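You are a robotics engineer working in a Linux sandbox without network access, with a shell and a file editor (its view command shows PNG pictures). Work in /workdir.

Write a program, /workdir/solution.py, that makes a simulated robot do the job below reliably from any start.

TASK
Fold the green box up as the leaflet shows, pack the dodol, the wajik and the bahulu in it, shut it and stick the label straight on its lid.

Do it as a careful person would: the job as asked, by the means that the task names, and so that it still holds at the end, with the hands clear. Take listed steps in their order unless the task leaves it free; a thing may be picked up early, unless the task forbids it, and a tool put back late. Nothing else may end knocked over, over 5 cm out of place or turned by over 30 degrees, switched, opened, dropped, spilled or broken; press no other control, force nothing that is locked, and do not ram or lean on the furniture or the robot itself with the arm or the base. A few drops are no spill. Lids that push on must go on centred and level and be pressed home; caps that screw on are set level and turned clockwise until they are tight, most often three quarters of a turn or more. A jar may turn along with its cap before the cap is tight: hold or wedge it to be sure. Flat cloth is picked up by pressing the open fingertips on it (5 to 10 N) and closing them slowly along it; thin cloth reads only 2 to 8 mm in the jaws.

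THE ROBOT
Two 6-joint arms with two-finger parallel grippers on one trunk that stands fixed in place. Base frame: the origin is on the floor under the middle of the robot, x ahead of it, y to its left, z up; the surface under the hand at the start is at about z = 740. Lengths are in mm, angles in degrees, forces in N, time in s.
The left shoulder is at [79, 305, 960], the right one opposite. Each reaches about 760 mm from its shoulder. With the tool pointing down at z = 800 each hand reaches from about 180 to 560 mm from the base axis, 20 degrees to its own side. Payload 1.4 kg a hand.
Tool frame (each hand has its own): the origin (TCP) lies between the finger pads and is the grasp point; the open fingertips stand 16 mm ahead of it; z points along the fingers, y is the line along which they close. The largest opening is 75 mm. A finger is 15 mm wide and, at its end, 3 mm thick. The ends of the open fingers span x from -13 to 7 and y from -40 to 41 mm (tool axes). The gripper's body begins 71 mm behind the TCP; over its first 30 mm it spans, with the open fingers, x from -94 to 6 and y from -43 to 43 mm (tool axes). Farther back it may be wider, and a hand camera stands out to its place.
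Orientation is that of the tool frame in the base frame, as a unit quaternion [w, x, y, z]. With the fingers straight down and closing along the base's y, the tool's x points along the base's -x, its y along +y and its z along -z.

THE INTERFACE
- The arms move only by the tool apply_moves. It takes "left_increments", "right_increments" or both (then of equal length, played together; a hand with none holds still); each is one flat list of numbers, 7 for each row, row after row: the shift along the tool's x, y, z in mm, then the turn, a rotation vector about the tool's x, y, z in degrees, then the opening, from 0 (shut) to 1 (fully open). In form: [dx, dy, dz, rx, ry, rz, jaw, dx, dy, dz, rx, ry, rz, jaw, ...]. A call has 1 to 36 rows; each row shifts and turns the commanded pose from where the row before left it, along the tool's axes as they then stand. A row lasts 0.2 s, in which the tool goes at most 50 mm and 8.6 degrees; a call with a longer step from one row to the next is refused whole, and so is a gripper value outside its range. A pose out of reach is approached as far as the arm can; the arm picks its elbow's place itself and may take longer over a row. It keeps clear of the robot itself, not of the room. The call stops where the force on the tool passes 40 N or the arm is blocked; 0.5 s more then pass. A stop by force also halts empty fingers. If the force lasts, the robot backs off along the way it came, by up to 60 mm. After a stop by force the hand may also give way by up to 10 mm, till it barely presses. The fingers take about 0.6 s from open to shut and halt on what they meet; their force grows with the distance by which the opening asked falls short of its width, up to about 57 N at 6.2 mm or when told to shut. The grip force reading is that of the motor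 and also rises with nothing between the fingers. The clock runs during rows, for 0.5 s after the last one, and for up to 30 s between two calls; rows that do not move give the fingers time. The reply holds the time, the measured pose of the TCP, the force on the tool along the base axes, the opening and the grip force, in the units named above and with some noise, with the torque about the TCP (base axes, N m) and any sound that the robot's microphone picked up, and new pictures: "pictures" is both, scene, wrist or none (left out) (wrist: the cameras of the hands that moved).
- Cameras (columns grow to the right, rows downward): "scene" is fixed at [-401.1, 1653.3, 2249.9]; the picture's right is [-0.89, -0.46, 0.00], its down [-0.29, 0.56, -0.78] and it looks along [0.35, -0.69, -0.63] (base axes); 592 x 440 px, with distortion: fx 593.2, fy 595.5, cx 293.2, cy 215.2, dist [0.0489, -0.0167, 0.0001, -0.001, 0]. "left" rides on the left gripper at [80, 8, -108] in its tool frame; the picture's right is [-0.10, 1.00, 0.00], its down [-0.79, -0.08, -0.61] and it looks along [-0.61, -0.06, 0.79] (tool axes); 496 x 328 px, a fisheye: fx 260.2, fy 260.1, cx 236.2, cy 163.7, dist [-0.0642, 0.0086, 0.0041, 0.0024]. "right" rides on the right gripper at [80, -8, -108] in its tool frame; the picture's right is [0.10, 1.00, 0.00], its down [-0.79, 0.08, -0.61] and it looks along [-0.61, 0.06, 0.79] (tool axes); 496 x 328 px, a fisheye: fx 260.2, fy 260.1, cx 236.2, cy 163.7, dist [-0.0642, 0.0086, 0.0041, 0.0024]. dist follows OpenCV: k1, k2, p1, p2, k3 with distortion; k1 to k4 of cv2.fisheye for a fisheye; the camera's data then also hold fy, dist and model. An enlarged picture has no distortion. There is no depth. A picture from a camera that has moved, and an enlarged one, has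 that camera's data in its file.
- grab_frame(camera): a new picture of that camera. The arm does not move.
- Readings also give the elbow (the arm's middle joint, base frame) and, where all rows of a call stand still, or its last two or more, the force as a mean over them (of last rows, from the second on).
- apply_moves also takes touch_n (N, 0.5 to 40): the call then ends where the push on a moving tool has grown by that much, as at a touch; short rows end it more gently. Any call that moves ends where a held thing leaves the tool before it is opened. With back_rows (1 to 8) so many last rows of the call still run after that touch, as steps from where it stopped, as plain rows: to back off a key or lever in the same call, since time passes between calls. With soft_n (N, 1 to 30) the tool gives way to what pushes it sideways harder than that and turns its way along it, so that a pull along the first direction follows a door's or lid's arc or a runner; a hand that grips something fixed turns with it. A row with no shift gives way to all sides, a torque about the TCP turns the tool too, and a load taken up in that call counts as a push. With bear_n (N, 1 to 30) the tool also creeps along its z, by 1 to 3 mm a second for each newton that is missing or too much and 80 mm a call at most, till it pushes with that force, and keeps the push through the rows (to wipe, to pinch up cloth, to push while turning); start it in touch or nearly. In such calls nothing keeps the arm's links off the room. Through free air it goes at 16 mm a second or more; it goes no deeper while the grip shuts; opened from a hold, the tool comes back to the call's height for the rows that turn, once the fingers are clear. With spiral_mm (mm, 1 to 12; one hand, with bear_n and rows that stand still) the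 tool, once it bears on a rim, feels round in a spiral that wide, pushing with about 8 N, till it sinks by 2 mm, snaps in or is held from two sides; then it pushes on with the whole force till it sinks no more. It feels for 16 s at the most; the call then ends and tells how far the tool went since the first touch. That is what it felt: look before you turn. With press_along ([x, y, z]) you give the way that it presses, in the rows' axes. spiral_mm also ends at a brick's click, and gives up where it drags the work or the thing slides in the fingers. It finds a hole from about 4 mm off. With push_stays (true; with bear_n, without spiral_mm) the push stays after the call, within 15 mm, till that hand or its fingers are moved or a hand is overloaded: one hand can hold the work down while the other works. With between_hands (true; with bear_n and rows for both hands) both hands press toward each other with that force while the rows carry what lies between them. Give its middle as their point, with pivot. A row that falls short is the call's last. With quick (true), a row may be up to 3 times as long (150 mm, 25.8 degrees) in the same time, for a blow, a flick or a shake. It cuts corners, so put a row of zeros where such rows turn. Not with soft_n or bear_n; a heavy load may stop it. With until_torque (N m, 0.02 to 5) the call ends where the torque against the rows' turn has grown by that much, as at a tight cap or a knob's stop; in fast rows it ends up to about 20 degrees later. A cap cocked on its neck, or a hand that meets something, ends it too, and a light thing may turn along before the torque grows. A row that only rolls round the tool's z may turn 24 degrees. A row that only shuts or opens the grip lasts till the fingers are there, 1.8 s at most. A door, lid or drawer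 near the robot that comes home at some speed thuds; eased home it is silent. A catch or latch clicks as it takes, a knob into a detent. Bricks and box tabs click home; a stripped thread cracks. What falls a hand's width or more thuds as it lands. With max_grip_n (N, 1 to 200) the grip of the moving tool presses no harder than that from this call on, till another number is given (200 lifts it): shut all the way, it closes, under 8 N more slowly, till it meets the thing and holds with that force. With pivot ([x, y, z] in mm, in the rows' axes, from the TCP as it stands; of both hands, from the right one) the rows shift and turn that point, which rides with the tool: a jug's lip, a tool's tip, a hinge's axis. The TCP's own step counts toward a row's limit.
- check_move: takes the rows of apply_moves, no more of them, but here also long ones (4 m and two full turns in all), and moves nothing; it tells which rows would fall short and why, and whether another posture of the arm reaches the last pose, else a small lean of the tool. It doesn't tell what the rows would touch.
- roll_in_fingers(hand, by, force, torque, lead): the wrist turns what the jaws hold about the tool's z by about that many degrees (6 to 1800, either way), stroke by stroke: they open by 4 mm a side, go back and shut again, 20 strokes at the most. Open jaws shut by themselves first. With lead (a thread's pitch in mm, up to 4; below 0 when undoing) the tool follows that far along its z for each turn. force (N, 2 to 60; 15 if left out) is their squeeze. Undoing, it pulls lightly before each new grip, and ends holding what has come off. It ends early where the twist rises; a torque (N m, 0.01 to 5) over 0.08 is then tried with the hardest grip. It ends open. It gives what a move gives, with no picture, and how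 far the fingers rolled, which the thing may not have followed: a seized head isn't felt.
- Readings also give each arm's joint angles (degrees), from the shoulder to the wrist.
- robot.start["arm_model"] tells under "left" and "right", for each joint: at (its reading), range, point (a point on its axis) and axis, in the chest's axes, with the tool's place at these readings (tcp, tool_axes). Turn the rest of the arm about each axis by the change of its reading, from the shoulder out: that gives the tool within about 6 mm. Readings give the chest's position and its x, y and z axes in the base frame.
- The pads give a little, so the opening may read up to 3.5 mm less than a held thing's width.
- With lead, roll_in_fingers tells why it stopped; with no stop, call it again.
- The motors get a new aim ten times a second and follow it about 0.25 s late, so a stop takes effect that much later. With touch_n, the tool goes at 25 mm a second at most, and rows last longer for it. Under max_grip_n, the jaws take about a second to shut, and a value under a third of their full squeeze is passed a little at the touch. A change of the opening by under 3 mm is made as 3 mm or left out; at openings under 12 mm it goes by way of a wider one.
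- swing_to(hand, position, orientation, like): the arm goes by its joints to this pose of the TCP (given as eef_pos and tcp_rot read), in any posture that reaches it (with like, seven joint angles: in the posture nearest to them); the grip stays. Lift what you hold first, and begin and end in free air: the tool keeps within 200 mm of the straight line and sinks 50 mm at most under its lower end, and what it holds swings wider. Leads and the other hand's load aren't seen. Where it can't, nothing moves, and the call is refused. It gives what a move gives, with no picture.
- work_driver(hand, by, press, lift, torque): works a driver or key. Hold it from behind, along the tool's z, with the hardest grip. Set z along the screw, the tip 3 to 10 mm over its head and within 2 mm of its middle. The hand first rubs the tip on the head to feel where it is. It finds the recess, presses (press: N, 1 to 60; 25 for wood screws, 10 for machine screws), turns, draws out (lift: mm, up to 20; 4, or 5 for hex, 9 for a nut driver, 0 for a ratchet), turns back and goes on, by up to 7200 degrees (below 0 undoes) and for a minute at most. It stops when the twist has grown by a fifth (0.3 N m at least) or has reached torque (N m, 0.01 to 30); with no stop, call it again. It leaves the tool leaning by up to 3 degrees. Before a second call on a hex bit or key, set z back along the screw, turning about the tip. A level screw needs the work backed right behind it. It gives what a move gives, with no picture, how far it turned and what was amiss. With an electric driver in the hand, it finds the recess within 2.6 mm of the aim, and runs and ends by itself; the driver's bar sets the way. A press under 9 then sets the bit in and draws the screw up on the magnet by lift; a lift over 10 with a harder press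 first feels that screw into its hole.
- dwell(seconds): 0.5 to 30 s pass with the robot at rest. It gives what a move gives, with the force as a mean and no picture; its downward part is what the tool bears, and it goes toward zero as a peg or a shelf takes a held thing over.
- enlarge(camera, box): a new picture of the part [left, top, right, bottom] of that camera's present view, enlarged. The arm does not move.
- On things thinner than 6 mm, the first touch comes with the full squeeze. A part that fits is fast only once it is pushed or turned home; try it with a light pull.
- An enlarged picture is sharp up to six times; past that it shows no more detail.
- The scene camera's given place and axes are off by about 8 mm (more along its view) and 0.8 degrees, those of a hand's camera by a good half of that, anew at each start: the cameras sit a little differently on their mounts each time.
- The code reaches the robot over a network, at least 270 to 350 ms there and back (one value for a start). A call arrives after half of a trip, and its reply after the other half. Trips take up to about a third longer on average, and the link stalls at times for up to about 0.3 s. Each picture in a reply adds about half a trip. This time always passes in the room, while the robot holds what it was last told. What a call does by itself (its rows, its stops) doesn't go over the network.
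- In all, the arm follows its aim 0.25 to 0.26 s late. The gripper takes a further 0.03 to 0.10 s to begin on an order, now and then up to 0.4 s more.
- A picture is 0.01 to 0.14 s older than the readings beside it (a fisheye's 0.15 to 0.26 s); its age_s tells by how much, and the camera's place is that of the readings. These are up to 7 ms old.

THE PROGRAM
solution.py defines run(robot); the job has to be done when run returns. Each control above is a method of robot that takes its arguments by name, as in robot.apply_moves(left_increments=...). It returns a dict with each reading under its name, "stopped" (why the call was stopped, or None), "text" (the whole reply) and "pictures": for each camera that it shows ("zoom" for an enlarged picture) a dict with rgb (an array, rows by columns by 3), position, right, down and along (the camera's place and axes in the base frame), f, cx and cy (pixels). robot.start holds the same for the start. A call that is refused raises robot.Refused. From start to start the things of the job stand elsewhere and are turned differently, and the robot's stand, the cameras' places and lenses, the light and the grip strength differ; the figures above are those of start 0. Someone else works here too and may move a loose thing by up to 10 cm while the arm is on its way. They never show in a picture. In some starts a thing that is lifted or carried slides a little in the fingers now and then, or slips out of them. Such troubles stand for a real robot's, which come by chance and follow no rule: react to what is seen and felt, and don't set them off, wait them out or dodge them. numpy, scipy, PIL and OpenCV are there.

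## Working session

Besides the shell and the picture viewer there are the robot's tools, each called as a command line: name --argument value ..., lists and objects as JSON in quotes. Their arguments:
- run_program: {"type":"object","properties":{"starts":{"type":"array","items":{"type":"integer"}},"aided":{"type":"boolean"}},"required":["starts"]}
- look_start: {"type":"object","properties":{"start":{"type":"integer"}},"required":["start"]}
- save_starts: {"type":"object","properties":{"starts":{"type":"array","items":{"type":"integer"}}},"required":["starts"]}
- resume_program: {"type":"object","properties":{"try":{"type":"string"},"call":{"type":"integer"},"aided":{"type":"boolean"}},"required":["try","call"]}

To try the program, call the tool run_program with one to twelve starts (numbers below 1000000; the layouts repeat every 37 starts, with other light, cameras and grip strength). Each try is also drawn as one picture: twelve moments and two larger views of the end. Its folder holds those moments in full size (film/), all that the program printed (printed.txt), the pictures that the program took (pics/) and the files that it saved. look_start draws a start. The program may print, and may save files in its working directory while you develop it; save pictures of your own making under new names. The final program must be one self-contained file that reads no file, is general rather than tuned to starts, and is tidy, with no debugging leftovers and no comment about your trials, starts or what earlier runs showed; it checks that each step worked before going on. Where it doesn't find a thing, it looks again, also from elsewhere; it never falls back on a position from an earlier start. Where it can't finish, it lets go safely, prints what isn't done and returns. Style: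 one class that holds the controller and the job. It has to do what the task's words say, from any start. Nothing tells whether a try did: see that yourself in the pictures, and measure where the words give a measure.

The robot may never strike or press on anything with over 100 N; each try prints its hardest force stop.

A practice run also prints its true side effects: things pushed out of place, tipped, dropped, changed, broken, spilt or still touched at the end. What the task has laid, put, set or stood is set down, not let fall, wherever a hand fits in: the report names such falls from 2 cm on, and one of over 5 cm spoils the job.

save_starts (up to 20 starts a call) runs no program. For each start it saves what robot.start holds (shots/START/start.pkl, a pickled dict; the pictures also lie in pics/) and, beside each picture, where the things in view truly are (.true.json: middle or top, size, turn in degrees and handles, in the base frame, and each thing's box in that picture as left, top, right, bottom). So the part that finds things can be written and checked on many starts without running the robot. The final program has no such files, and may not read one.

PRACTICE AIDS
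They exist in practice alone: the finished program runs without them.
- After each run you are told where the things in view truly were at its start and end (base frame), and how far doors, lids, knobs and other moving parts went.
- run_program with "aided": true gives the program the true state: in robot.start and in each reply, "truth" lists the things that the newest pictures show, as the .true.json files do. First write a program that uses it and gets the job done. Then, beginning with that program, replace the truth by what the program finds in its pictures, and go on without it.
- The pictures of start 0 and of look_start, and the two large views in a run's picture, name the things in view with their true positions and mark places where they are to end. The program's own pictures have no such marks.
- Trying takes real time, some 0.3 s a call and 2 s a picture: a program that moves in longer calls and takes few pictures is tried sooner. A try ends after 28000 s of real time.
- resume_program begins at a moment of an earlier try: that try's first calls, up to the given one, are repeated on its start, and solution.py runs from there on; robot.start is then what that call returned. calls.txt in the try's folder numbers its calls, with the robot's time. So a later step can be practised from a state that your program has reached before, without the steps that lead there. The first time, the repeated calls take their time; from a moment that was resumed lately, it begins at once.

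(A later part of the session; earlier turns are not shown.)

```bash
cd /workdir; cat src/10_arm.py
```

```text
    def __init__(self, robot):
        self.robot = robot
        self.reply = robot.start
        self.arms = {h: self.read_arm(h) for h in HANDS}
        self.build_blank()
        self.build_gripper()
        self.angles = dict.fromkeys(self.panels, 0.0)
        self.unsure = dict.fromkeys(list(self.panels)[1:], 0.2)
        self.box_places = []
        self.touched = True
        self.looks = []
        self.obstacles = {}
        self.things = {}
        self.packed = {}
        self.label_hold = None
        self.failures = {}
        self.margins = {}
        self.vetoes = []
        self.slack = 0
        self.clicks = 0
        self.table_edge = 0.0
        self.random = np.random.default_rng(0)
        for h in HANDS:
            self.resync(h)

    # ---------------------------------------------------------------- kinematics

    def read_arm(self, h):
        model = self.robot.start["arm_model"][h]
        used = [0, 1, 3, 4, 5, 6]
        chest = np.array(self.robot.start["chest position"]).round(-1)
        a = SimpleNamespace(at=np.array(model["at"])[used], range=np.array(model["range"])[used],
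                            points=np.array(model["point"])[used] + chest,
                            axes=unit(np.array(model["axis"])[used]))
        a.tool = pose(Rotation.from_matrix(np.transpose(model["tool_axes"])).as_matrix(),
                      model["tcp"] + chest) @ shift(0, 0, TIP)
        a.cross = np.cross(np.eye(3), a.axes[:, None])
        a.wrist = a.points[5] + a.axes[5] * dot(a.points[4] - a.points[5], a.axes[5])
        a.ahead = np.cross(a.axes[1], Z) * np.sign(dot(np.cross(a.axes[1], Z), a.points[1] - a.points[0]))
        a.mount = inv(self.read_pose(h)) @ camera_pose(self.robot.start["pictures"][h])
        a.learnt, a.mean, a.weight = ARM_MEAN.copy(), ARM_MEAN.copy(), np.diag(ARM_SPREAD ** -2.0)
        a.jaw, a.load, a.white = self.reply[h + "_grip_width"], 0, None
        a.told, a.adrift = self.read_pose(h), False
        return a

    def read_pose(self, h):
        w, x, y, z = self.reply[h + "_tcp_rot"]
        return pose(Rotation.from_quat([x, y, z, w]).as_matrix(), self.reply[h + "_eef_pos"]) @ shift(0, 0, TIP)

    @staticmethod
    def chain(a, q):
        """Fingertip poses, joint points and joint axes for rows of joint angles."""
        turn, place = np.broadcast_to(np.eye(3), q.shape[:-1] + (3, 3)), np.zeros(3)
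        s, c = sin(q - a.at)[..., None, None], cos(q - a.at)[..., None, None]
        points, axes = [], []
        for i, k in enumerate(a.cross):
            axes.append(turn @ a.axes[i])
            points.append(turn @ a.points[i] + place)
            turn = turn @ (np.eye(3) + s[..., i, :, :] * k + (1 - c[..., i, :, :]) * (k @ k))
            place = points[-1] - turn @ a.points[i]
        return pose(turn, place) @ a.tool, np.stack(points, -2), np.stack(axes, -2)

    def solve(self, a, goal):
        """Joint angles for fingertip poses, and how many degrees they stay within the arm's reach."""
        def signed(u, v, axis):
            return np.degrees(np.arctan2(dot(np.cross(u, v), axis), dot(u, v) - dot(u, axis) * dot(v, axis)))

        def flat(v, ahead=a.ahead):
            return dot(v, ahead) + 1j * v[..., 2]

        wrist = goal[..., :3, :3] @ carry(inv(a.tool), a.wrist) + goal[..., :3, 3]
        ahead = unit((wrist - a.points[0]) * (1, 1, 0))
        roll = goal[..., :3, :3] @ (a.tool[:3, :3].T @ a.axes[5])
        pitch = np.angle(flat(roll, ahead) / flat(a.axes[5]))
        upper, fore = flat(a.points[2] - a.points[1]), flat(a.points[3] - a.points[2])
        reach = (flat(wrist - a.points[0], ahead) - flat(a.points[1] - a.points[0])
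                 - flat(a.wrist - a.points[3]) * np.exp(1j * pitch))
        inner = (abs(reach) ** 2 - abs(upper) ** 2 - abs(fore) ** 2) / (2 * abs(upper * fore))
        elbow = -np.arccos(np.clip(inner, -1, 1)) - np.angle(fore / upper)
        shoulder = np.angle(reach / (upper + fore * np.exp(1j * elbow)))
        sense = a.axes[1:4] @ np.cross(a.ahead, Z)
        q = np.zeros(goal.shape[:-2] + (6,)) + a.at
        q[..., 0] += signed(a.ahead, ahead, a.axes[0])
        q[..., 1:4] += np.degrees(np.stack([shoulder, elbow, pitch - shoulder - elbow], -1)) * np.sign(sense)
        q[..., 3] = wrap(q[..., 3])
        axes = self.chain(a, q)[2]
        q[..., 4] += signed(axes[..., 5, :], roll, axes[..., 4, :])
        tool, _, axes = self.chain(a, q)
        q[..., 5] = wrap(q[..., 5] + signed(tool[..., :3, 0], goal[..., :3, 0], axes[..., 5, :]))
        spare = np.minimum(q - a.range[:, 0], a.range[:, 1] - q).min(-1)
        return q, np.minimum(np.minimum(spare, 162 - q[..., 2]), (0.89 - inner) * 150)

    def torques(self, a, q, force=None, at=None):
        """Joint torques (N m): of the arm's own weight, or of a force at a point of the hand."""
        tool, points, axes = self.chain(a, q)
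        if force is not None:
            point = (tool[..., :3, :3] @ at[..., None])[..., 0] + tool[..., :3, 3]
            return dot(np.cross(point[..., None, :] - points, force[..., None, :]), axes) / 1000
        masses = ((1.2, points[..., 1:3, :].mean(-2), 1), (1.0, points[..., 2:4, :].mean(-2), 2),
                  (0.4, points[..., 4, :], 3), (1.0, carry(tool, (-40, 0, -126)), 5))
        return sum(dot(np.cross(centre[..., None, :] - points, -9.81 * mass * Z), axes) * (np.arange(6) <= link)
                   for mass, centre, link in masses) / 1000

    def lag(self, a, q, push):
        """How far beyond their place the fingertips have to be told for the soft joints to make these torques."""
        return norm((self.chain(a, q + push * (SOFTNESS + GIVE))[0] - self.chain(a, q)[0])[..., :3, 3])

    @staticmethod
    def base(a, learnt):
        return shift(a.points[0]) @ motion(learnt[6:12]) @ shift(-a.points[0])

    def true_pose(self, a, q, learnt):
        """Where the fingertips truly are when the motors of the unloaded arm read q."""
        return self.base(a, learnt) @ self.chain(a, q + learnt[:6] + learnt[18:] * self.torques(a, q))[0]

    def motor_angles(self, h, goal):
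        """The readings at which the fingertips truly are at these poses, and the reach to spare."""
        a = self.arms[h]
        true, spare = self.solve(a, inv(self.base(a, a.learnt)) @ goal)
        q = true - a.learnt[:6]
        q = q - a.learnt[18:] * self.torques(a, q)
        return q, np.minimum(spare, np.minimum(q - a.range[:, 0], a.range[:, 1] - q).min(-1))

    def joints(self, h):
        """The joint angles as read, less what the arm gives under the force that it exerts."""
        a = self.arms[h]
        return self.solve(a, self.read_pose(h))[0] - GIVE * a.push

    def where(self, h):
        """The true pose of the fingertips now."""
        return self.true_pose(self.arms[h], self.joints(h), self.arms[h].learnt)

    def width(self, h):
        return self.reply[h + "_grip_width"]

    # ---------------------------------------------------------------- moving

    def resync(self, h):
        """Takes the hand's present pose for its aim."""
        a = self.arms[h]
        a.effort, a.push, a.sense = np.zeros(7), np.zeros(6), np.zeros(6)
        a.q, a.goal = self.joints(h), self.where(h)

    def anchor(self, h):
        """Tells a free hand an absolute pose, since a call that fell short leaves its commanded pose in doubt."""
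        a, (place, turn, joints) = self.arms[h], (self.reply[h + key] for key in ("_eef_pos", "_tcp_rot", "_joint angles"))
        with suppress(self.robot.Refused):
            told = self.read_pose(h)
            self.reply = self.robot.swing_to(hand=h, position=list(place), orientation=list(turn), like=list(joints))
            a.told, a.adrift = told, False

    def expand(self, h, ways, step):
        """Rows (pose, effort, jaw, longest lag) that lead the hand through the waypoints. An effort is force, at and twist."""
        a = self.arms[h]
        goal, effort, jaw, rows = a.goal, a.effort, a.jaw, []
        for way in ways if isinstance(ways, list) else [ways]:
            way = way if isinstance(way, dict) else to(way)
            end = goal if way["goal"] is None else way["goal"]
            end_effort = np.r_[way.get("force", effort[:3]), way.get("at", effort[3:6]),
                               way.get("twist", 0 if "force" in way else effort[6])]
            turn, line = six(inv(goal) @ end)[:3], end[:3, 3] - goal[:3, 3]
            if abs(way.get("jaw", jaw) - jaw) >= 3 or way.get("jaw") in (0, OPEN):
                jaw = way["jaw"]
            landing = -line[2] / 6 * (end[2, 3] - abs(end[2, 1]) * jaw / 2 < TABLE + 12)
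            n = max(way.get("rows", 1), int(np.ceil(max(norm(line) / way.get("step", step), norm(turn) / 7.5, landing) - 1e-6)))
            for t in np.arange(1, n + 1) / n:
                rows.append((pose(goal[:3, :3] @ spin(turn, t), goal[:3, 3] + line * t), effort + (end_effort - effort) * t,
                             jaw, way.get("lag", USUAL_LAG)))
            goal, effort = end, end_effort
        return rows

    def move(self, plans, step=30, **options):
        """Leads one hand or both through their waypoints."""
        self.send(self.orders(plans, step), **options)

    def orders(self, plans, step):
        """What the arms have to be told, row by row, allowing for friction and for the soft joints."""
        plans = {h: self.expand(h, ways, step) for h, ways in plans.items()}
        solved = {}
        for h, rows in plans.items():
            a = self.arms[h]
            goals, efforts, _, longest = map(np.array, zip(*rows))
            q, spare = self.motor_angles(h, goals)
            if spare.min() < -1.5:
                raise Snag(f"the {h} hand can't reach there")
            pushes = self.torques(a, q, efforts[:, :3], efforts[:, 3:6]) + self.chain(a, q)[2][..., 2] * efforts[:, 6:] / 1000
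            solved[h] = q, pushes * (longest / np.maximum(self.lag(a, q, pushes), longest))[:, None]
        orders = {}
        for h, (q, pushes) in solved.items():
            a, orders[h] = self.arms[h], []
            for angles, a.push, (a.goal, a.effort, a.jaw, _) in zip(q, pushes, plans[h]):
                a.q, a.sense = angles, np.clip(a.sense + (angles - a.q) / 0.25, -1, 1)
                orders[h].append(self.order(a))
        return orders

    @staticmethod
    def order(a):
        """The joint angles and the opening that an arm has to be told."""
        return a.q + DEAD_BAND * a.sense + a.push * (SOFTNESS + GIVE), 0 if a.load else a.jaw

    def settle(self, *hands, times=2, within=1.0):
        """Nudges the joints that friction has left off their aim."""
        for _ in range(times):
            orders = {}
            for h in hands:
                a = self.arms[h]
                if norm(a.goal[:3, 3] - self.where(h)[:3, 3]) < within:
                    continue
                off = a.q - self.joints(h)
                further = np.where(off * a.sense > 0, a.sense + off / DEAD_BAND, np.sign(off))
                a.sense = np.where(abs(off) > (0.08, 0.08, 0.08, 0.2, 0.2, 0.3), further, a.sense)
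                orders[h] = [self.order(a)]
            if orders:
                self.send(orders)

    def aims(self, a, q):
        return self.chain(a, np.clip(q, a.range[:, 0] + 0.4, a.range[:, 1] - 0.4))[0]

    @staticmethod
    def increments(poses, jaws):
        """The robot's rows that lead from each of some poses of the fingertips to the next."""
        poses = np.array(poses) @ shift(0, 0, -TIP)
        steps = six(inv(poses[:-1]) @ poses[1:])
        return np.c_[steps[:, 3:], steps[:, :3], np.clip(np.divide(jaws, OPEN), 0, 1)]

    def objection(self, plans):
        """What the robot has against leading a hand through waypoints, with the other at the end of its own. Nothing moves."""
        arms, self.arms = self.arms, {h: copy(a) for h, a in self.arms.items()}
        try:
            orders = self.orders(plans, 14)
        finally:
            self.arms = arms
        rows = {}
        for h, order in orders.items():
            q, jaws = zip(*(order[-1 if rows else round(k)] for k in np.linspace(0, len(order) - 1, 36)))
            rows[h + "_increments"] = self.increments([arms[h].told, *self.aims(arms[h], q)], jaws).ravel().tolist()
        with suppress(self.robot.Refused):
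            return next((text for key, text in self.robot.check_move(**rows).items() if "fall short" in key), None)
        return None

    def send(self, orders, **options):
        """Plays rows of joint angles and openings. A flap that shifts in the fingers halts a call, which is then taken up again."""
        orders = {**{h: [self.order(a)] for h, a in self.arms.items() if a.push.any()}, **orders}
        count, aims, done = max(map(len, orders.values())), {}, 0
        for h, order in orders.items():
            q, jaws = zip(*order, *order[-1:] * (count - len(order)))
            aims[h] = self.aims(self.arms[h], q), np.array(jaws)
        while done < count:
            paths, reached = {h: [self.arms[h].told] for h in aims}, []
            while done < count:
                steps = {h: six(shift(0, 0, TIP) @ inv(paths[h][-1]) @ aims[h][0][done] @ shift(0, 0, -TIP)) for h in aims}
                n = 1 + int(max(max(norm(step[:3]) / 8.5, norm(step[3:]) / 49) for step in steps.values()))
                if len(reached) + n > 36:
                    break
                for h, path in paths.items():
                    path.extend(path[-1] @ shift(0, 0, -TIP) @ motion(steps[h] * np.arange(1, n)[:, None] / n) @ shift(0, 0, TIP))
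                    path.append(aims[h][0][done])
                reached, done = reached + [done] * n, done + 1
            rows = {h + "_increments": self.increments(path, aims[h][1][reached]).ravel().tolist() for h, path in paths.items()}
            try:
                self.reply = self.robot.apply_moves(**rows, **options)
            except self.robot.Refused as refusal:
                for h in paths:
                    self.resync(h)
                raise Snag(f"a move was refused: {refusal}") from None
            row = self.heed(paths)
            if row is not None:
                done = min(reached[min(row, len(reached) - 1)], count - 1)

    def heed(self, paths):
        """Notes how far the last call has led the hands along their paths, counts its clicks and raises what stopped it.

        If that was only a flap that shifted, returns its row.
        """
        self.clicks += str(self.reply.get("heard")).count("click")
        short = next((f"{key}: {text}" for key, text in self.reply.items() if "out of reach" in key), "")
        fault = self.reply["stopped"] or short
        if not fault and any(norm((path[-1] - self.read_pose(h))[:3, 3]) > 45 + 7 * norm(self.reply[h + "_wrist_force"])
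                             for h, path in paths.items()):
            fault, paths = "it gave up its push", {h: [self.read_pose(h)] for h in paths}
        row, lack = (int(found[1]) if found else 0 for found in (re.search(word + r" (\d+)", fault) for word in ("row", "short by")))
        for h, path in paths.items():
            a = self.arms[h]
            a.told = path[-1]
            if self.reply["stopped"]:
                a.told = self.chain(a, self.solve(a, self.read_pose(h))[0] + GIVE * a.push * 0.7)[0]
            elif short and 0 < row < len(path):
                back = six(inv(path[row]) @ path[row - 1])
                a.told = path[row] @ motion(back * min(lack / (norm(back[3:]) + 0.1), 1) * short.startswith(h))
            if fault:
                a.adrift = a.push.any() or not self.reply["stopped"]
        if not fault:
            return None
        if "held thing left" in fault and row and not any(self.arms[h].load for h in paths):
            return row
        for h in paths:
            self.resync(h)
        raise Snag("the arm stopped: " + fault)

    def await_jaws(self, h):
        """Gives closing fingers the time to meet what is between them."""
        for _ in range(5):
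            before = self.width(h)
            self.send({h: [self.order(self.arms[h])]})
            if before - self.width(h) < 0.5:
                return

    def wait(self, seconds):
        self.reply = self.robot.dwell(seconds=seconds)
        self.heed({h: [self.arms[h].told] for h in HANDS if f"{h} hand" in str(self.reply["stopped"])})
```

```bash
cd /workdir; grep -n "^\[\? *9[0-9][0-9]\|^ *9[0-9][0-9]" runs/045_start43/out.txt | sed -n 1,50p | cut -c1-330
```

```text
(no output)
```

```bash
cd /workdir; cat fl.sh; ./fl.sh 045_start43 'push lid' 48 260
```

```text
#!/bin/bash
# fl.sh RUN regex n [width]
awk "/$2/{f=1} f" runs/$1/out.txt | grep -v "KEY\|^steps" | sed -E 's/ (lfe|lbe|rfe|rbe|liw|riw|low|row|lwt|rwt|fw|llw|rlw)=[-0-9.]+//g; s/hits //; s/misfit /m/; s/ [0-9.]+s$//; s/ place//' | cut -c1-${4:-170} | head -$3
=== push lid by left t=904.9 cost -39 along [ 3.3 -3.3 -8.8] box [329.5  -7.3 -56. ] 
  look left [328] 219 0.71 m3 [330.5  -7.5 -56. ]  li=38(33)~3.2(78)~2.3 ri=89(48)~3.7
[332] over t=932.6 | l tip[  4.7  15.6 147.2] err[ 3.6 -0.3  2.2] F[0.6 2.3 0.2] w0.0 g37 | r tip[-127.4  -16.7    4.1] err[-0.8 -1.6  2.7] F[-1.5 -0.8 19.7] w0.0 g39 B341,-11,742,-56,0 bw=92.6 l=24.6 tf=3.0
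[336] leave t=945.3 | l tip[-16.2 126.  210.1] err[ 4.5 -1.8  4.8] F[1.1 1.3 0.4] w0.0 g37 | r tip[-127.5  -16.5    4.1] err[-0.8 -1.4  2.6] F[-1.   1.3 19. ] w0.0 g39 B341,-11,741,-56,0 bw=85.7 l=11.7 tf=3.0
  look left [339] 258 0.47 m1 [325.6 -13.7 -55.9] NEW front=88(82)~1.3 back=74(82)~0.7 lid=18(11)~0.9 li=38(33)~3.6(78)~1.1 rt=4(-0)~2.5 ri=36(48)~2.6
=== slide by front by left t=950.0 cost -33 along [  0.   0. -10.] box [325.6 -13.7 -55.9] to [345.6 -13.7 -55.9]
   STOPPED left hand out of reach, approached as far as the arm can row 17 (row 17: the arm would meet the other arm; short by 3.0 mm and 0.0 degrees)
SNAG the arm stopped: left hand out of reach, approached as far as the arm can: row 17 (row 17: the arm would meet the other arm; short by 3.0 mm and 0.0 degrees)
   STOPPED left hand out of reach, approached as far as the arm can row 1 (row 1: the arm would meet the other arm; short by 4.0 mm and 2.0 degrees)
   STOPPED right hand out of reach, approached as far as the arm can row 5 (row 5: the arm would meet the other arm; short by 12.0 mm and 0.0 degrees)
  look left [344] 208 0.53 m2 [329.5  -9.4 -56. ] NEW front=84(82)~0.7 back=70(73)~1.0 lid=18(10)~2.4 li=38(33)~3.6(78)~2.4 rt=4(-0)~3.0 ri=36(48)~3.7
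=== slide by front by left t=982.5 cost -33 along [  0.   0. -10.] box [329.5  -9.4 -56. ] to [328.3  -7.4 -64. ]
   ANCHOR left True [0. 0. 0. 0. 0. 0.] 0.0
   STOPPED left hand out of reach, approached as far as the arm can row 1 (row 1: the arm would meet the other arm; short by 25.0 mm and 0.0 degrees)
SNAG the arm stopped: left hand out of reach, approached as far as the arm can: row 1 (row 1: the arm would meet the other arm; short by 25.0 mm and 0.0 degrees)
   STOPPED right hand out of reach, approached as far as the arm can row 1 (row 1: the arm would meet the other arm; short by 12.0 mm and 1.0 degrees)
  look left [349] 235 0.59 m3 [328.1  -9.2 -56.1] NEW front=84(82)~0.6 lid=17(10)~2.3 li=38(33)~3.6(78)~2.5 rt=4(-0)~3.0 ri=36(48)~3.7
=== slide by front by left t=1001.6 cost -33 along [  0.   0. -10.] box [328.1  -9.2 -56.1] to [326.9  -7.2 -64.1]
   ANCHOR left False [-0.1 -0.3  0.1 -1.   0.4 -0. ] 15.199999999999932
   STOPPED left hand out of reach, approached as far as the arm can row 1 (row 1: the arm would meet the other arm; short by 24.0 mm and 1.0 degrees)
SNAG the arm stopped: left hand out of reach, approached as far as the arm can: row 1 (row 1: the arm would meet the other arm; short by 24.0 mm and 1.0 degrees)
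  look left [354] 232 0.58 m2 [329.9  -8.8 -55.9] NEW front=83(82)~0.5 lid=13(10)~2.0 li=38(33)~3.6(78)~2.5 rt=4(-0)~3.0 ri=36(48)~3.7
=== slide by front by left t=1020.7 cost -33 along [  0.   0. -10.] box [329.9  -8.8 -55.9] to [349.9  -8.8 -55.9]
   ANCHOR left True [0. 0. 0. 0. 0. 0.] 0.0
   STOPPED left hand out of reach, approached as far as the arm can row 1 (row 1: the arm would meet the other arm; short by 18.0 mm and 1.0 degrees)
SNAG the arm stopped: left hand out of reach, approached as far as the arm can: row 1 (row 1: the arm would meet the other arm; short by 18.0 mm and 1.0 degrees)
  look left [359] 247 0.62 m1 [329.5  -8.6 -56. ] NEW front=83(82)~0.5 li=38(33)~3.6(78)~2.4 rt=4(-0)~3.0 ri=36(48)~3.7
=== slide by front by left t=1039.1 cost -33 along [  0.   0. -10.] box [329.5  -8.6 -56. ] to [349.5  -8.6 -56. ]
   ANCHOR left True [0. 0. 0. 0. 0. 0.] 0.0
   STOPPED left hand out of reach, approached as far as the arm can row 1 (row 1: the arm would meet the other arm; short by 26.0 mm and 2.0 degrees)
SNAG the arm stopped: left hand out of reach, approached as far as the arm can: row 1 (row 1: the arm would meet the other arm; short by 26.0 mm and 2.0 degrees)
   STOPPED right hand out of reach, approached as far as the arm can row 1 (row 1: the arm would meet the other arm; short by 5.0 mm and 1.0 degrees)
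  look left [364] 247 0.62 m1 [329.5  -9.1 -56. ] NEW front=83(82)~0.6 li=38(33)~3.6(78)~2.4 rt=4(-0)~3.0 ri=36(48)~3.7
=== slide by front by left t=1056.9 cost -33 along [  0.   0. -10.] box [329.5  -9.1 -56. ] to [328.4  -7.3 -64. ]
   ANCHOR left True [0. 0. 0. 0. 0. 0.] 0.0
   STOPPED left hand out of reach, approached as far as the arm can row 1 (row 1: the arm would meet the other arm; short by 25.0 mm and 2.0 degrees)
SNAG the arm stopped: left hand out of reach, approached as far as the arm can: row 1 (row 1: the arm would meet the other arm; short by 25.0 mm and 2.0 degrees)
  look left [369] 227 0.57 m0 [329.8  -8.1 -56. ] NEW front=83(82)~0.5 li=38(33)~3.6(78)~2.0(78)~2.5 rt=4(-0)~3.0 ri=36(48)~3.7
=== slide by front by left t=1074.1 cost -33 along [  0.   0. -10.] box [329.8  -8.1 -56. ] to [328.8  -6.3 -64. ]
   ANCHOR left True [0. 0. 0. 0. 0. 0.] 0.0
   STOPPED left hand out of reach, approached as far as the arm can row 1 (row 1: the arm would meet the other arm; short by 29.0 mm and 2.0 degrees)
SNAG the arm stopped: left hand out of reach, approached as far as the arm can: row 1 (row 1: the arm would meet the other arm; short by 29.0 mm and 2.0 degrees)
  look left [374] 229 0.57 m1 [330.2  -8.  -55.8] NEW front=83(82)~0.6 li=38(33)~3.6(78)~1.8(78)~2.4 rt=4(-0)~3.0 ri=36(48)~3.7
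=== slide by front by left t=1091.4 cost -33 along [  0.   0. -10.] box [330.2  -8.  -55.8] to [329.2  13.8 -63.8]
   ANCHOR left True [0. 0. 0. 0. 0. 0.] 0.0
   STOPPED left hand out of reach, approached as far as the arm can row 1 (row 1: the arm would meet the other arm; short by 26.0 mm and 2.0 degrees)
SNAG the arm stopped: left hand out of reach, approached as far as the arm can: row 1 (row 1: the arm would meet the other arm; short by 26.0 mm and 2.0 degrees)
  look left [379] 244 0.61 m1 [330.4  -7.4 -55.8] NEW front=83(82)~0.6 li=38(33)~3.6(78)~1.9(78)~2.4 rt=4(-0)~3.0 ri=36(48)~3.7
```

```bash
cd /workdir; cat src/15_room.py
```

```text
    # ---------------------------------------------------------------- clearance

    def build_gripper(self):
        """Balls (x, y, z, radius) that fill the shut fingers and the rest of the left hand."""
        finger, rim = [], []
        for depth in (2, 7, 13, 20, 28, 37, 47, 58, 70):
            r = np.interp(depth, (0, 28, 66), (1.5, 3.6, 11.5))
            back = -6.5 - 0.85 * depth + r
            row = np.linspace(back, 6.5 - r, 2 + int((6 - back) / max(2 * r, 11)))
            finger += [(x, r, -depth, r) for x in row]
            rim += [depth in (2, 37, 70) and x in (row[0], row[-1]) for x in row]
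        palm = [(x, y, -96, 14) for x in (-80, -56, -32, -8) for y in (-30, -10, 10, 30)]
        rest = [(-44, 0, z, 31) for z in (-136, -161, -186)] + [(x, 5, -142, 7) for x in (0, 20, 40, 60)] + [(86, 8, -135, 16)]
        self.fingers = np.vstack([finger, np.array(finger) * (1, -1, 1, 1)])
        self.hand = np.vstack([self.fingers, palm, rest])
        self.radii = np.r_[self.hand[:, 3], 31, 29, 35, 35, [32] * 6]
        self.rim = np.flatnonzero(rim * 2 + [abs(ball[1]) > 20 for ball in palm] + [True] * (len(rest) + 9) + [False])

    def hand_balls(self, h, goal, jaw):
        """Centres of the balls that fill a hand."""
        opening = np.sign(self.hand[:, 1]) * (np.arange(len(self.hand)) < len(self.fingers))
        return carry(goal, self.hand[:, :3] * (1, SIDE[h], 1)
                     + Y * (opening * SIDE[h] * np.asarray(jaw)[..., None] / 2)[..., None])

    def balls(self, h, q, jaw):
        """Centres of the balls that fill an arm, in its own reckoning."""
        tool, points, axes = self.chain(self.arms[h], q)
        wrist = carry(tool, (-44, 0, -183))
        out = unit(points[..., 4, :] - wrist)
        more = [wrist + out * 45, wrist + out * 68] + [points[..., 3, :] + axes[..., 3, :] * d for d in (12, -12)]
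        more += [points[..., 3, :] + (points[..., 2, :] - points[..., 3, :]) * t for t in np.linspace(0.2, 1, 5)]
        more.append(points[..., 1, :])
        return np.concatenate([self.hand_balls(h, tool, jaw), np.stack(more, -2)], -2)

    def true_balls(self, h, q, jaw):
        a = self.arms[h]
        return carry(self.base(a, a.learnt), self.balls(h, q + a.learnt[:6] + a.learnt[18:] * self.torques(a, q), jaw))

    def body(self, h, q, jaw, push=0):
        """An arm's balls as the robot reckons them from its orders, and as they truly are."""
        return np.stack([self.balls(h, q + push * (SOFTNESS + GIVE), jaw), self.true_balls(h, q, jaw)], -3)

    def stance(self, h):
        a = self.arms[h]
        return self.body(h, a.q, a.jaw, a.push)

    def slabs(self, angles=None, place=np.eye(4)):
        """The panels that stand off the table and the sweets in the box, as slabs (pose, low corner, high corner)."""
        return {**{name: (place @ fold, np.r_[panel.outline.min(0), 0] + 18 * Y * ("wing" in name),
                           np.r_[panel.outline.max(0), 2 * HALF_CARD])
                   for (name, panel), fold in zip(self.panels.items(), self.folded(angles).values())
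                   if (panel.outline @ fold[2, :2]).max() + fold[2, 3] > 8},
                **{name: block(place @ spot, SWEET) for name, spot in self.packed.items()}}

    def box_slabs(self):
        return self.slabs(place=self.box) if self.box_places else {}

    def gap(self, centres, slabs, touch=()):
        """What balls have to spare from slabs. The fingers may come nearer, and may touch some."""
        is_finger = np.arange(centres.shape[-2]) < len(self.fingers)
        spare, gaps = self.radii[:len(is_finger)] + np.where(is_finger, 2, 7), np.full(centres.shape[:-2], 99.0)
        for name, (place, low, high) in slabs.items():
            first = len(self.fingers) if name in touch else 0
            distance = box_distance(carry(inv(place), centres[..., first:, :]), low, high)
            gaps = np.minimum(gaps, (distance - spare[first:]).min(-1))
        return gaps

    def room(self, body, touch=()):
        """What an arm has to spare from the robot's trunk and mast, its own shoulder, the table and the things that stand about."""
        true, count = body[..., 1, :, :], len(self.fingers)
        trunk = (box_distance(body[..., self.rim, :], *PLATE) - self.radii[self.rim]).min(-1) - (25, 8)
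        above = true[..., 2] - self.radii - TABLE
        table = np.minimum(above[..., count:].min(-1) - 7, np.where(above[..., :count].min(-1) < -4, -9, 99))
        hand, (elbow, shoulder) = self.rim[:-9], np.moveaxis(body[..., 0, -2:, None, :], -3, 0)
        offs, along = body[..., 0, hand, :] - shoulder, unit(elbow - shoulder)
        own = norm(offs - along * np.maximum(dot(offs, along), 0)[..., None]) - self.radii[hand] - 62
        return np.min([trunk.min(-1), table, own.min(-1), true[..., 0].min(-1, where=abs(true[..., 1]) < 90, initial=200) - 95,
                       self.gap(true, self.obstacles, touch)], 0)

    def apart(self, one, other):
        """What two arms have to spare from each other."""
        p, q, radii = one[..., self.rim, :], other[..., self.rim, :], self.radii[self.rim]
        square = dot(p, p)[..., None] + dot(q, q)[..., None, :] - 2 * p @ np.swapaxes(q, -1, -2)
        return ((np.sqrt(np.maximum(square, 0)) - radii - radii[:, None]).min((-1, -2)) - (29, 12)).min(-1)

    def between(self, a, start, end, step=38):
        """Rows of joint angles that lead evenly from one posture to another."""
        poses = self.chain(a, np.linspace(start, end, 9))[0]
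        steps = six(inv(poses[:-1]) @ poses[1:])
        count = int(8 * max(norm(steps[:, 3:]).max() / step, norm(steps[:, :3]).max() / 8)) + 1
        return np.linspace(start, end, count + 1)[1:]

    def route(self, h, goal, jaw):
        """Rows of joint angles that take a hand to a pose through free air, or None."""
        a, other = self.arms[h], self.stance(OTHER[h])
        slabs = self.box_slabs()
        end = self.motor_angles(h, goal)[0]

        def room(q):
            body = self.body(h, np.stack([q, q], 1), np.array([jaw, a.jaw]))
            true, tips = body[..., 1, :, :], body[..., 1, [0, len(self.fingers) // 2], :]
            return np.min([self.room(body), self.apart(body, other), self.gap(true, slabs), self.gap(tips, slabs) - a.load,
                           true[..., 2].min(-1) - TABLE - 12 - a.load], (0, 2))

        def tries():
            for ups in (0, 0), (0, 50), (50, 0), (50, 50), (50, 120), (120, 50), (120, 120), (200, 200):
                yield [shift(0, 0, up) @ p for p, up in zip((a.goal, goal), ups) if up]
            for height in 170, 220, 255, 290:
                yield [shift(0, 0, max(TABLE + height - p[2, 3], 10)) @ p for p in (a.goal, goal)]
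            for back in 40, 90:
                yield [a.goal @ shift(0, 0, -back), goal @ shift(0, 0, -back)]
            for _ in range(150):
                ends = [[p @ shift(0, 0, -self.random.uniform(20, 110)), shift(0, 0, self.random.uniform(20, 70)) @ p][self.random.integers(2)]
                        for p in (a.goal, goal)]
                vias = shift(self.random.normal(0, 55, 3) + self.random.normal(0, 45, (2, 3)) + (0, 40 * SIDE[h], 70)) @ ends
                yield [p for p in (ends[0], *vias, ends[1]) if self.random.random() < 0.7]
            swerves = self.random.normal(0, (30, 25, 30, 30, 20, 15), (3, 1500, 6))
            shares = np.sort(self.random.uniform(0.2, 0.9, (2, 1500, 1)), 0)
            vias = self.true_pose(a, a.q + (end - a.q) * shares + swerves[0] + 0.4 * swerves[1:], a.learnt)
            stops, spare = self.motor_angles(h, vias)
            for k in np.flatnonzero((spare > 0).all(0) & (room(stops[0]) > 12) & (room(stops[1]) > 12))[:150]:
                up = shift(0, 0, self.random.uniform(15, 50))
                yield [up @ a.goal, *vias[:, k], up @ goal][int(self.motor_angles(h, up @ a.goal)[1] < 0):]

        first, last = room(np.array([a.q, end]))
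        best, best_spare = None, -99
        for k, vias in enumerate(tries()):
            stops, spare = self.motor_angles(h, np.array([*vias, goal]))
            if spare[:-1].min(initial=9) < 0:
                continue
            path = np.vstack([self.between(a, p, q, 19) for p, q in zip([a.q, *stops], stops)])
            count = np.arange(len(path))
            spare = (room(path) - np.min([first + count * 1.5, last + count[::-1] * 1.5, 13.5 + 0 * count], 0)).min()
            if spare > best_spare:
                best, best_spare = stops, spare
            if best_spare > -1.5 - min(k, 165) / 13:
                return np.vstack([self.between(a, p, q) for p, q in zip([a.q, *best], best)])
        return None

    def travel(self, h, goal, jaw=None):
        a = self.arms[h]
        jaw = a.jaw if jaw is None else jaw
        path = self.route(h, goal, jaw)
        if path is None and self.park(h):
            path = self.route(h, goal, jaw)
        if path is None:
            raise Snag(f"the {h} hand has no free way")
        self.follow(h, path, goal, jaw)

    def follow(self, h, path, goal, jaw):
        a = self.arms[h]
        if a.adrift:
            self.anchor(h)
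        a.goal, a.jaw, a.effort, a.push, orders = goal, jaw, np.zeros(7), np.zeros(6), []
        for q in path:
            a.q, a.sense = q, np.clip(a.sense + (q - a.q) / 0.25, -1, 1)
            orders.append(self.order(a))
        self.send({h: orders})

    def park(self, h):
        """Takes a hand to its own side of the table, if there is a way. Tells whether it went."""
        a, goal = self.arms[h], pose(aimed(-Z, (-1, -0.3 * SIDE[h], 0)), (260, 420 * SIDE[h], 930))
        path = self.route(h, goal, a.jaw) if norm(a.goal[:3, 3] - goal[:3, 3]) > 40 else None
        if path is not None:
            self.follow(h, path, goal, a.jaw)
        return path is not None

    def reach(self, h, goal, jaw=None, body=None):
        """Brings a hand to a pose, with the other one out of the way of it and of its work."""
        jaw = self.arms[h].jaw if jaw is None else jaw
        body = self.body(h, self.motor_angles(h, goal)[0], jaw) if body is None else body
        if self.apart(body, self.stance(OTHER[h])).min() < 25 or self.route(h, goal, jaw) is None:
            self.park(OTHER[h])
        self.travel(h, goal, jaw)
```

```bash
cd /workdir; cat why.py; cat t52.py; ls runs/045_start43 | head -30; sed -n 338,352p runs/045_start43/calls.txt | cut -c1-250
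```

```text
exec(open('/workdir/ckl.py').read())
import builtins
P=builtins.print
def why(p, steps):
    P('box',p.box_places[-1],'edge %.0f'%p.table_edge,{k:round(v) for k,v in p.angles.items() if abs(v)>4}, p.failures)
    for r,s in steps:
        blk={}
        for h in HANDS:
            v=s.gaps[h].argmax()
            g={n:min(p.gap(p.hand_balls(h,s.goals[v,k],s.jaws[v,k]),{n:sl[n]},s.touch) for k,sl in enumerate(s.slabs) if n in sl) for n in set().union(*s.slabs)}
            blk[h[0]]={n:round(float(x)) for n,x in g.items() if x<3}
        P(' ',r,s.title,'ok',[(s.gaps[h]>0).sum().item() for h in HANDS],blk,'here',[len(p.variants(s,h,p.box,0,12)) for h in HANDS],
          'holders',[(p.holders(s).gaps[h]>0).sum().item() for h in HANDS] if s.held else '', 'arr',bool(p.arrange(s,p.box)))
    grips=[(s.title,[len(p.variants(s,h,p.box,0,30)) for h in HANDS]) for s in p.handles()]; P('  grips',grips)
    places,far,before=p.slide_map(); ok=np.isfinite(far); P('  map',len(places),ok.sum())
def firstno(run):
    k=0
    for l in open(f'/workdir/runs/{run}/out.txt'):
        if l.startswith('steps'): k=int(l.split()[1])
        if 'no step can' in l: yield k,
def grab(p,f):
    got=[]; p.advance=lambda steps,move=False: got.extend(steps); f(); del p.advance; return got
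exec(open('/workdir/why.py').read())
import re
for run in ('044_start39','044_start42','044_start59','044_start74','044_start52','044_start60'):
    txt=open(f'/workdir/runs/{run}/out.txt').read(); k=int(re.findall(r'^steps (\d+)',txt[:txt.index('=== make room')],re.M)[-1])
    p=ck(run,k); s=p.spread_step(0); P(round(p.angles['lid']),s.gaps['left'].reshape(5,5).round().tolist())
    j=p.arrange(s,p.box); P(j and (j.hand, divmod(j.index,5)))
calls.txt
ck0_call40.pkl
ck10_call131.pkl
ck11_call141.pkl
ck12_call158.pkl
ck13_call165.pkl
ck14_call175.pkl
ck15_call184.pkl
ck16_call191.pkl
ck17_call204.pkl
ck18_call214.pkl
ck19_call228.pkl
ck1_call40.pkl
ck20_call242.pkl
ck21_call256.pkl
ck22_call263.pkl
ck23_call277.pkl
ck24_call290.pkl
ck25_call300.pkl
ck26_call317.pkl
ck27_call325.pkl
ck28_call339.pkl
ck29_call344.pkl
ck2_call51.pkl
ck30_call349.pkl
ck31_call354.pkl
ck32_call359.pkl
ck33_call364.pkl
ck34_call369.pkl
ck35_call374.pkl
338 950.0 s apply_moves
339 950.4 s grab_frame
340 977.9 s apply_moves
341 978.9 s apply_moves
342 980.6 s apply_moves
343 982.5 s apply_moves
344 982.9 s grab_frame
345 999.1 s apply_moves
346 1000.5 s apply_moves
347 1001.6 s apply_moves
348 1002.0 s grab_frame
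349 1016.8 s swing_to
350 1017.8 s apply_moves
351 1019.2 s apply_moves
352 1020.7 s apply_moves
```

```bash
cd /workdir; cat ex/x2.py ex/dev.py | cut -c1-220
```

```text
import glob
def _begin(s, job):
    c = vars(s).setdefault('count', {}); key = job.step.title
    if key.split()[0] in ('roll', 'raise', 'shut', 'lift', 'bend', 'push'): c[key] = c.get(key, 0) + (1 if key[:4] in 'roll shut' else .4)
    g = job.step.goals[job.index, 0]
    say(f"=== {job.step.title} by {job.hand} t={s.reply['t']} cost {job.cost:.0f} along {g[:3, 2] * 10} box {s.box_places[-1]}", 'to %s' % np.r_[job.way[-1, :2, 3], heading(job.way[-1])] if hasattr(job, 'way') else ''); 
def _play(s, job, phase, **o):
    Packer.play(s, job, phase, **o); phase = phase if isinstance(phase, str) else 'f%.0f' % phase[0]['force'][2]; s.state(phase, job.hand, *([job.holder.hand] if job.holding else []))
    if re.search(SNAP, job.step.title + ':' + phase): zoom(s, s.where(job.hand)[:3, 3], job.step.title + ':' + phase)
def zoom(s, point, tag='', half=46):
    if SIM(s): return
    c = s.robot.start['pictures']['scene']; u, v = np.clip(project(c, carry(inv(camera_pose(c)), point)), 50, (540, 390))
    r = s.robot.enlarge(camera='scene', box=[int(u - half), int(v - half * .75), int(u + half), int(v + half * .75)])
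    im = cv2.resize(r['pictures']['zoom']['rgb'][..., ::-1], (400, 300), interpolation=cv2.INTER_AREA); cv2.putText(im, f'{s.robot.n} {tag}', (4, 14), 0, .45, (0, 255, 255), 1); cv2.imwrite(f'z{s.robot.n:04d}.png', im)
Dev.begin, Dev.play = _begin, _play
SNAP = '^(roll|raise|bend|peel|lay|shut).*:(over|down|squeeze|leave|on|off|home|press|away)'
def _recover(s, e): say('SNAG', e); Packer.recover(s, e)
Dev.recover = _recover
def print(*a): pass
def SIM(p): return 'err' in vars(p.robot.r)
def _fit_mount(p, view):
    if not SIM(p): return Packer.fit_mount(p, view)
    h = view.hand; a = p.arms[h]
    a.mean[12:18] = a.learnt[12:18] = p.robot.r.err[h][12:18] + p.random.normal(0, 1, 6) * np.repeat((.08, .5), 3); a.weight[12:18, 12:18] = np.diag(np.repeat((.1, .6), 3) ** -2.)
Dev.fit_mount = _fit_mount
def true_pose_of(p, name, z=TABLE):
    t = p.robot.truth[name]; return vars(p).get('offset', np.eye(4)) @ planar(*t['centre'][:2], t['yaw'], z)
def report_things(p):
    for name, (far, place) in [*p.things.items(), *((k, (0, p.box @ v)) for k, v in p.packed.items())]:
        key = {'feeder': 'label feeder'}.get(name, name)
        if key in p.robot.truth:
            d = inv(true_pose_of(p, key)) @ place; say(f'   thing {name} far {far:.0f} at {place[:2, 3]} {heading(place):.0f} off {d[:2, 3]} {wrap(2 * heading(d)) / 2:.1f}')
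def start_up(p):
    p.get_bearings(); t = p.robot.truth['green box']; p.offset = p.box @ inv(planar(*t['centre'][:2], t['yaw']))
    say('edge', p.table_edge, 'offset', p.offset[:2, 3], heading(p.offset), 't', p.reply['t']); report_things(p)
def checkpoint(p, k):
    if SIM(p):
        v, p.views = p.views, []; log = p.robot.r.__dict__.pop('log', None)
        pickle.dump((p.__dict__ | dict(robot=None), p.robot.r, p.robot.n), open(f'ck{k}.pkl', 'wb')); p.views = v; p.robot.r.log = log
    else: pickle.dump((p.__dict__ | dict(robot=None, views=[]), p.robot.start, p.robot.truth, p.robot.n), open(f'ck{k}_call{p.robot.n}.pkl', 'wb')); p.dump()
def true_place(s):
    M = true_pose_of(s, 'green box'); return np.r_[M[:2, 3], heading(M)]
def TN(n): return 'green box ' + {'front': 'front wall', 'back': 'back wall', 'tuck': 'tuck flap'}.get(n, n.replace('inner', 'inner wall').replace('outer', 'outer wall').replace('top', 'wall top').replace('wing', 'lid wi
def _inspect(s, h, after, *more):
    s.robot.lately = set(); ok = Packer.inspect(s, h, after, *more); off = wrap(s.box_places[-1] - true_place(s))
    fresh = [n for n in list(s.panels)[1:] if TN(n) in s.robot.lately]
    bad = {n: (round(s.angles[n]), round(s.now(n))) for n in fresh if 'top' not in n and abs(s.flap_angle(n) - s.now(n) - (s.now(n.replace('inner', 'top')) if 'inner' in n else 0)) > 9 + 5 * ('wing' in n or 'ear' in n)}
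    if norm(off * (1, 1, 3)) > 12 and 'green box' in s.robot.lately: bad['place'] = off
    if bad or not ok: say('   INSPECT', ok, bad)
    if bad and CHEAT:
        s.angles.update({n: s.now(n) for n in fresh}); s.unsure = dict.fromkeys(s.unsure, 2.)
        if 'place' in bad: s.box_places.append(true_place(s)); s.adjust(); s.touched = True; s.look(h)
    return ok
CHEAT = False
def _anchor(s, h):
    a = s.read_pose(h); t = s.reply['t']; Packer.anchor(s, h); say('   ANCHOR', h, s.arms[h].adrift, six(inv(a) @ s.read_pose(h)), s.reply['t'] - t)
Dev.anchor = _anchor
Dev.inspect = _inspect
class Over(BaseException): pass
PATIENCE = 9999
def _persist(s, lack, one_try, tries):
    def f():
        s.k = vars(s).get('k', 0) + 1; checkpoint(s, s.k); say(f'steps {s.k} {lack}')
        if s.reply['t'] > LIMIT or s.k > STEPS or max([0, *vars(s).get('count', {}).values()]) > REPEAT: raise Over
        try: return one_try()
        except (Snag, Over): raise
        except Exception: say(traceback.format_exc()); s.errors = vars(s).get('errors', 0) + 1; raise Snag('error') if s.errors < 3 else Over
    Packer.persist(s, lack, f, tries)
Dev.persist = _persist
def stages(p):
    p.persist('fold', p.fold_tray, 75); say('TRAY DONE')
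    for name in SWEETS: p.persist(name, lambda: p.pack(name), 12); report_things(p)
    try: p.persist('shut', p.shut_lid, 20)
    except (Snag, Over) as e:
        say('SHUT FAILED', repr(e)); p.count = {}
        if p.angles['lid'] < 70: raise
    p.persist('label', p.stick_label, 6); p.inspect('left', {'lid': 90}); say('ALL DONE')
def experiment(p, first=0):
    if not first: start_up(p); checkpoint(p, 0)
    try: stages(p)
    except (Over, Snag) as e: say('END', repr(e))
    p.state('end')
LIMIT, STEPS, REPEAT = 2250, 150, 7.3
def split(s, job, phase, **o):
    ways = job.step.phases[phase]
    for k, w in enumerate(ways): job.step.phases[f'{phase}{k}'] = [w]; s.play(job, f'{phase}{k}', **o)

import os, pickle, re, time, traceback
np.set_printoptions(precision=1, suppress=True, linewidth=220)
START = int(re.findall(r'start(\d+)', os.getcwd() + 'start0')[0])
OUT = open('out.txt', 'w', buffering=1)
def short(k): return ''.join(w[0] for w in k.split()) if ' ' in k else k
def say(*a): __import__('builtins').print(*a, file=OUT)
class Spy:
    def __init__(s, robot):
        s.r, s.start, s.n, s.truth, s.Refused = robot, robot.start, 0, {}, robot.Refused
        s.note(robot.start)
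    def note(s, r):
        s.fresh = {t['name']: t for t in r.get('truth', [])}; s.truth.update(s.fresh); vars(s).setdefault('lately', set()).update(s.fresh)
        for k, v in r.items():
            if ('sound' in k or 'heard' in k or 'micro' in k): say('   SOUND', k, v)
            if 'out of reach' in k: say('   STOPPED', k, v)
            if not re.search('^(t|text|truth|pictures|stopped|heard|chest.*|arm_model)$|^(left|right)_|out of reach|fall short', k) and k not in vars(s).setdefault('keys', set()): s.keys.add(k); say('   KEY', k, str(v)[:
        for l in r.get('text', '').split('\n'):
            if re.search('click|thud|sound|hear|microph|crack', l): say('   TEXT', l[:200]); s.clicks = vars(s).get('clicks', 0) + ('click' in l)
        if r.get('stopped'): say('   STOPPED', r['stopped'])
        return r
    def __getattr__(s, k):
        f = getattr(s.r, k)
        def g(**kw): s.n += 1; return s.note(f(**kw))
        return g
class Dev(Packer):
    def __init__(s, robot):
        s.views = []; super().__init__(Spy(robot))
    def now(s, n): return s.robot.truth.get('green box ' + {'front': 'front wall', 'back': 'back wall', 'tuck': 'tuck flap'}.get(n, n.replace('inner', 'inner wall').replace('outer', 'outer wall').replace('top', 'wall top
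    def cheat(s):
        for n in list(s.panels)[1:]: s.angles[n] = s.now(n)
    def state(s, tag, *hs):
        o = f"[{s.robot.n}] {tag} t={s.reply['t']}"
        B = s.box
        for h in hs:
            M = s.where(h); o += f" | {h[0]} tip{carry(inv(B), M[:3, 3])} err{(M[:3, 3] - s.arms[h].goal[:3, 3]) @ B[:3, :3]} F{s.reply[h + '_wrist_force'] @ B[:3, :3]} w{s.width(h)} g{s.reply.get(h + '_gripper_force', 0
        tr = s.robot.fresh.values()
        say(o, *[f"B{t['centre'][0]:.0f},{t['centre'][1]:.0f},{t['centre'][2]:.0f},{t['yaw']:.0f},{t['tilt']}" for t in tr if t['name'] == 'green box'],
            *[''.join(w[0] for w in t['name'].split()[2:]) + '=%.1f' % t['now'] for t in sorted(tr, key=lambda t: t['name']) if 'now' in t and abs(t['now']) > .5])
    def look(s, h, view=None, guesses=({},)):
        view = view or s.shoot(h); t = time.time(); n = len(s.box_places)
        a0, u0, b0 = dict(s.angles), dict(s.unsure), s.box_places[-1:]; f = super().look(h, view, guesses)
        s.views.append(dict(h=h, n=s.robot.n, reply={k: v for k, v in s.reply.items() if k not in ('pictures', 'text')}, camera=view.camera, q=view.q, truth=dict(s.robot.truth), angles=a0, unsure=u0, guesses=guesses, lea
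        say(f"  look {h} [{s.robot.n}]", 'NONE' if f is None else f"hits {f.hits} {f.share:.2f} misfit {s.looks[-1].misfit:.0f} place {s.box_places[-1]} {'NEW' * (len(s.box_places) > n)} " + ' '.join(f'{short(k)}={v:.0f}
        return f
    def dump(s):
        pickle.dump(dict(views=s.views, start={k: v for k, v in s.robot.start.items()}, learnt={h: s.arms[h].learnt for h in HANDS}), open('log.pkl', 'wb'))
def run(robot):
    p = Dev(robot)
    try: experiment(p)
    except Exception: say(traceback.format_exc())
    p.dump()
def _begin(s, job):
    g = job.step.goals[job.index, 0]
    say(f"=== {job.step.title} by {job.hand} t={s.reply['t']} cost {job.cost:.0f} along {g[:3, 2] * 10} box {s.box_places[-1]}", 'to %s' % np.r_[job.way[-1, :2, 3], heading(job.way[-1])] if hasattr(job, 'way') else ''); 
def _play(s, job, phase, scale=1.0, **o):
    Packer.play(s, job, phase, scale, **o); s.state(f'{phase} x{scale:.2f}', job.hand, *([job.holder.hand] if job.holder else []))
Dev.begin, Dev.play = _begin, _play
def _recover(s, e): say('SNAG', e); Packer.recover(s, e)
Dev.recover = _recover
def print(*a): pass
```

```bash
cd /workdir; cat ckl.py; cat > t53.py <<'E'
exec(open('/workdir/why.py').read())
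for k in (28,29,30,31,40):
    p=ck('045_start43',k)
    P(k, 'apart', p.apart(p.stance('left'),p.stance('right')).round(1))
    for h in HANDS:
        a=p.arms[h]; P('  ',h,a.q.round(0),'goal',a.goal[:3,3].round(),'told',a.told[:3,3].round(),'read',p.read_pose(h)[:3,3].round(),'z',a.goal[:3,2].round(2),'x',a.goal[:3,0].round(2),'elbow',p.reply[h+'_elbow'],a.adrift,a.jaw)
    A,B=p.stance('left')[0],p.stance('right')[0]
    D=norm(A[:,None]-B[None])-p.radii[:,None]-p.radii[None]
    i,j=np.unravel_index(D.argmin(),D.shape); P('   min',D.min().round(),i,j,len(p.fingers),len(p.hand),len(p.radii),A[i].round(),B[j].round())
E
python3 t53.py
```

```text
import sys,glob
_a=sys.argv; sys.argv=_a[:1]
exec(open('/workdir/dry.py').read().split("if __name__")[0]); sys.argv=_a
def ck(run,k):
    global p
    state,start,truth,n=pickle.load(open(glob.glob(f'/workdir/runs/{run}/ck{k}_call*.pkl')[0],'rb'))
    p=Dry.__new__(Dry); p.__dict__.update(state); p.robot=SimpleNamespace(start=start,check_move=lambda **k:{},Refused=KeyError); p.log=[]; p.clock=0; p.ok=False; p.n=0; p.skip=None; p.truth=truth
    vars(p).setdefault("margins", {}); vars(p).setdefault("slack", 0)
    return p
28 apart 26.2
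   left [37. 20. 88. 61. 83. 82.] goal [332.  19. 934.] told [344.   6. 944.] read [338.   2. 943.] z [ 0. -0. -1.] x [-1. -1.  0.] elbow [147.2, 233.1, 1208.0] False 75.0
   right [ 71.  60.  59.  66. 100. -20.] goal [247.  89. 781.] told [249.  96. 789.] read [248.  92. 778.] z [ 0. -0. -1.] x [ 0. -1.  0.] elbow [140.9, -65.1, 1092.0] False 0.0
   min 55.0 91 98 68 92 102 [ 266.  -19. 1079.] [ 174.   26. 1067.]
29 apart -40.8
   left [54. 36. 82. 58. 88.  3.] goal [283.  -4. 848.] told [285. -19. 853.] read [283. -21. 851.] z [-0.  0. -1.] x [-1.  1.  0.] elbow [163.0, 158.0, 1173.2] True 36.81710890432113
   right [ 71.  58.  52.  74. 101. -20.] goal [247.  92. 825.] told [245.  99. 834.] read [248.  95. 823.] z [ 0. -0. -1.] x [ 0. -1.  0.] elbow [139.2, -69.0, 1099.9] True 30
   min -12.0 91 90 68 92 102 [234.  60. 980.] [231.  54. 971.]
30 apart -44.4
   left [55. 35. 84. 57. 88.  4.] goal [276.  -6. 847.] told [275. -21. 847.] read [276. -23. 850.] z [ 0.  0. -1.] x [-1.  1. -0.] elbow [157.1, 160.2, 1177.0] True 39.23124299754103
   right [ 72.  58.  52.  74. 101. -19.] goal [242.  95. 826.] told [245.  99. 834.] read [243.  97. 824.] z [ 0. -0. -1.] x [ 0. -1.  0.] elbow [137.1, -69.2, 1100.1] True 30
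   min -15.0 91 90 68 92 102 [226.  59. 979.] [226.  56. 972.]
31 apart -42.8
   left [55. 35. 85. 57. 89.  4.] goal [276.  -5. 845.] told [274. -23. 849.] read [276. -22. 849.] z [ 0.  0. -1.] x [-1.  1. -0.] elbow [157.1, 160.2, 1177.0] True 39.3270506913483
   right [ 72.  58.  53.  73. 101. -18.] goal [242.  94. 824.] told [243.  97. 824.] read [242.  96. 822.] z [ 0. -0. -1.] x [ 0. -1.  0.] elbow [136.9, -68.9, 1101.0] True 30
   min -14.0 91 90 68 92 102 [226.  60. 977.] [225.  55. 969.]
40 apart -29.0
   left [55. 34. 86. 56. 89.  3.] goal [274.  -2. 844.] told [273. -19. 847.] read [273. -19. 847.] z [ 0.  0. -1.] x [-1.  1.  0.] elbow [157.1, 161.0, 1177.0] True 39.69955323653349
   right [ 72.  57.  57.  71. 101. -18.] goal [238.  84. 810.] told [239.  87. 808.] read [238.  87. 808.] z [ 0. -0. -1.] x [ 0. -1.  0.] elbow [135.9, -69.7, 1102.0] True 30
   min -0.0 91 89 68 92 102 [224.  62. 976.] [223.  69. 954.]
```

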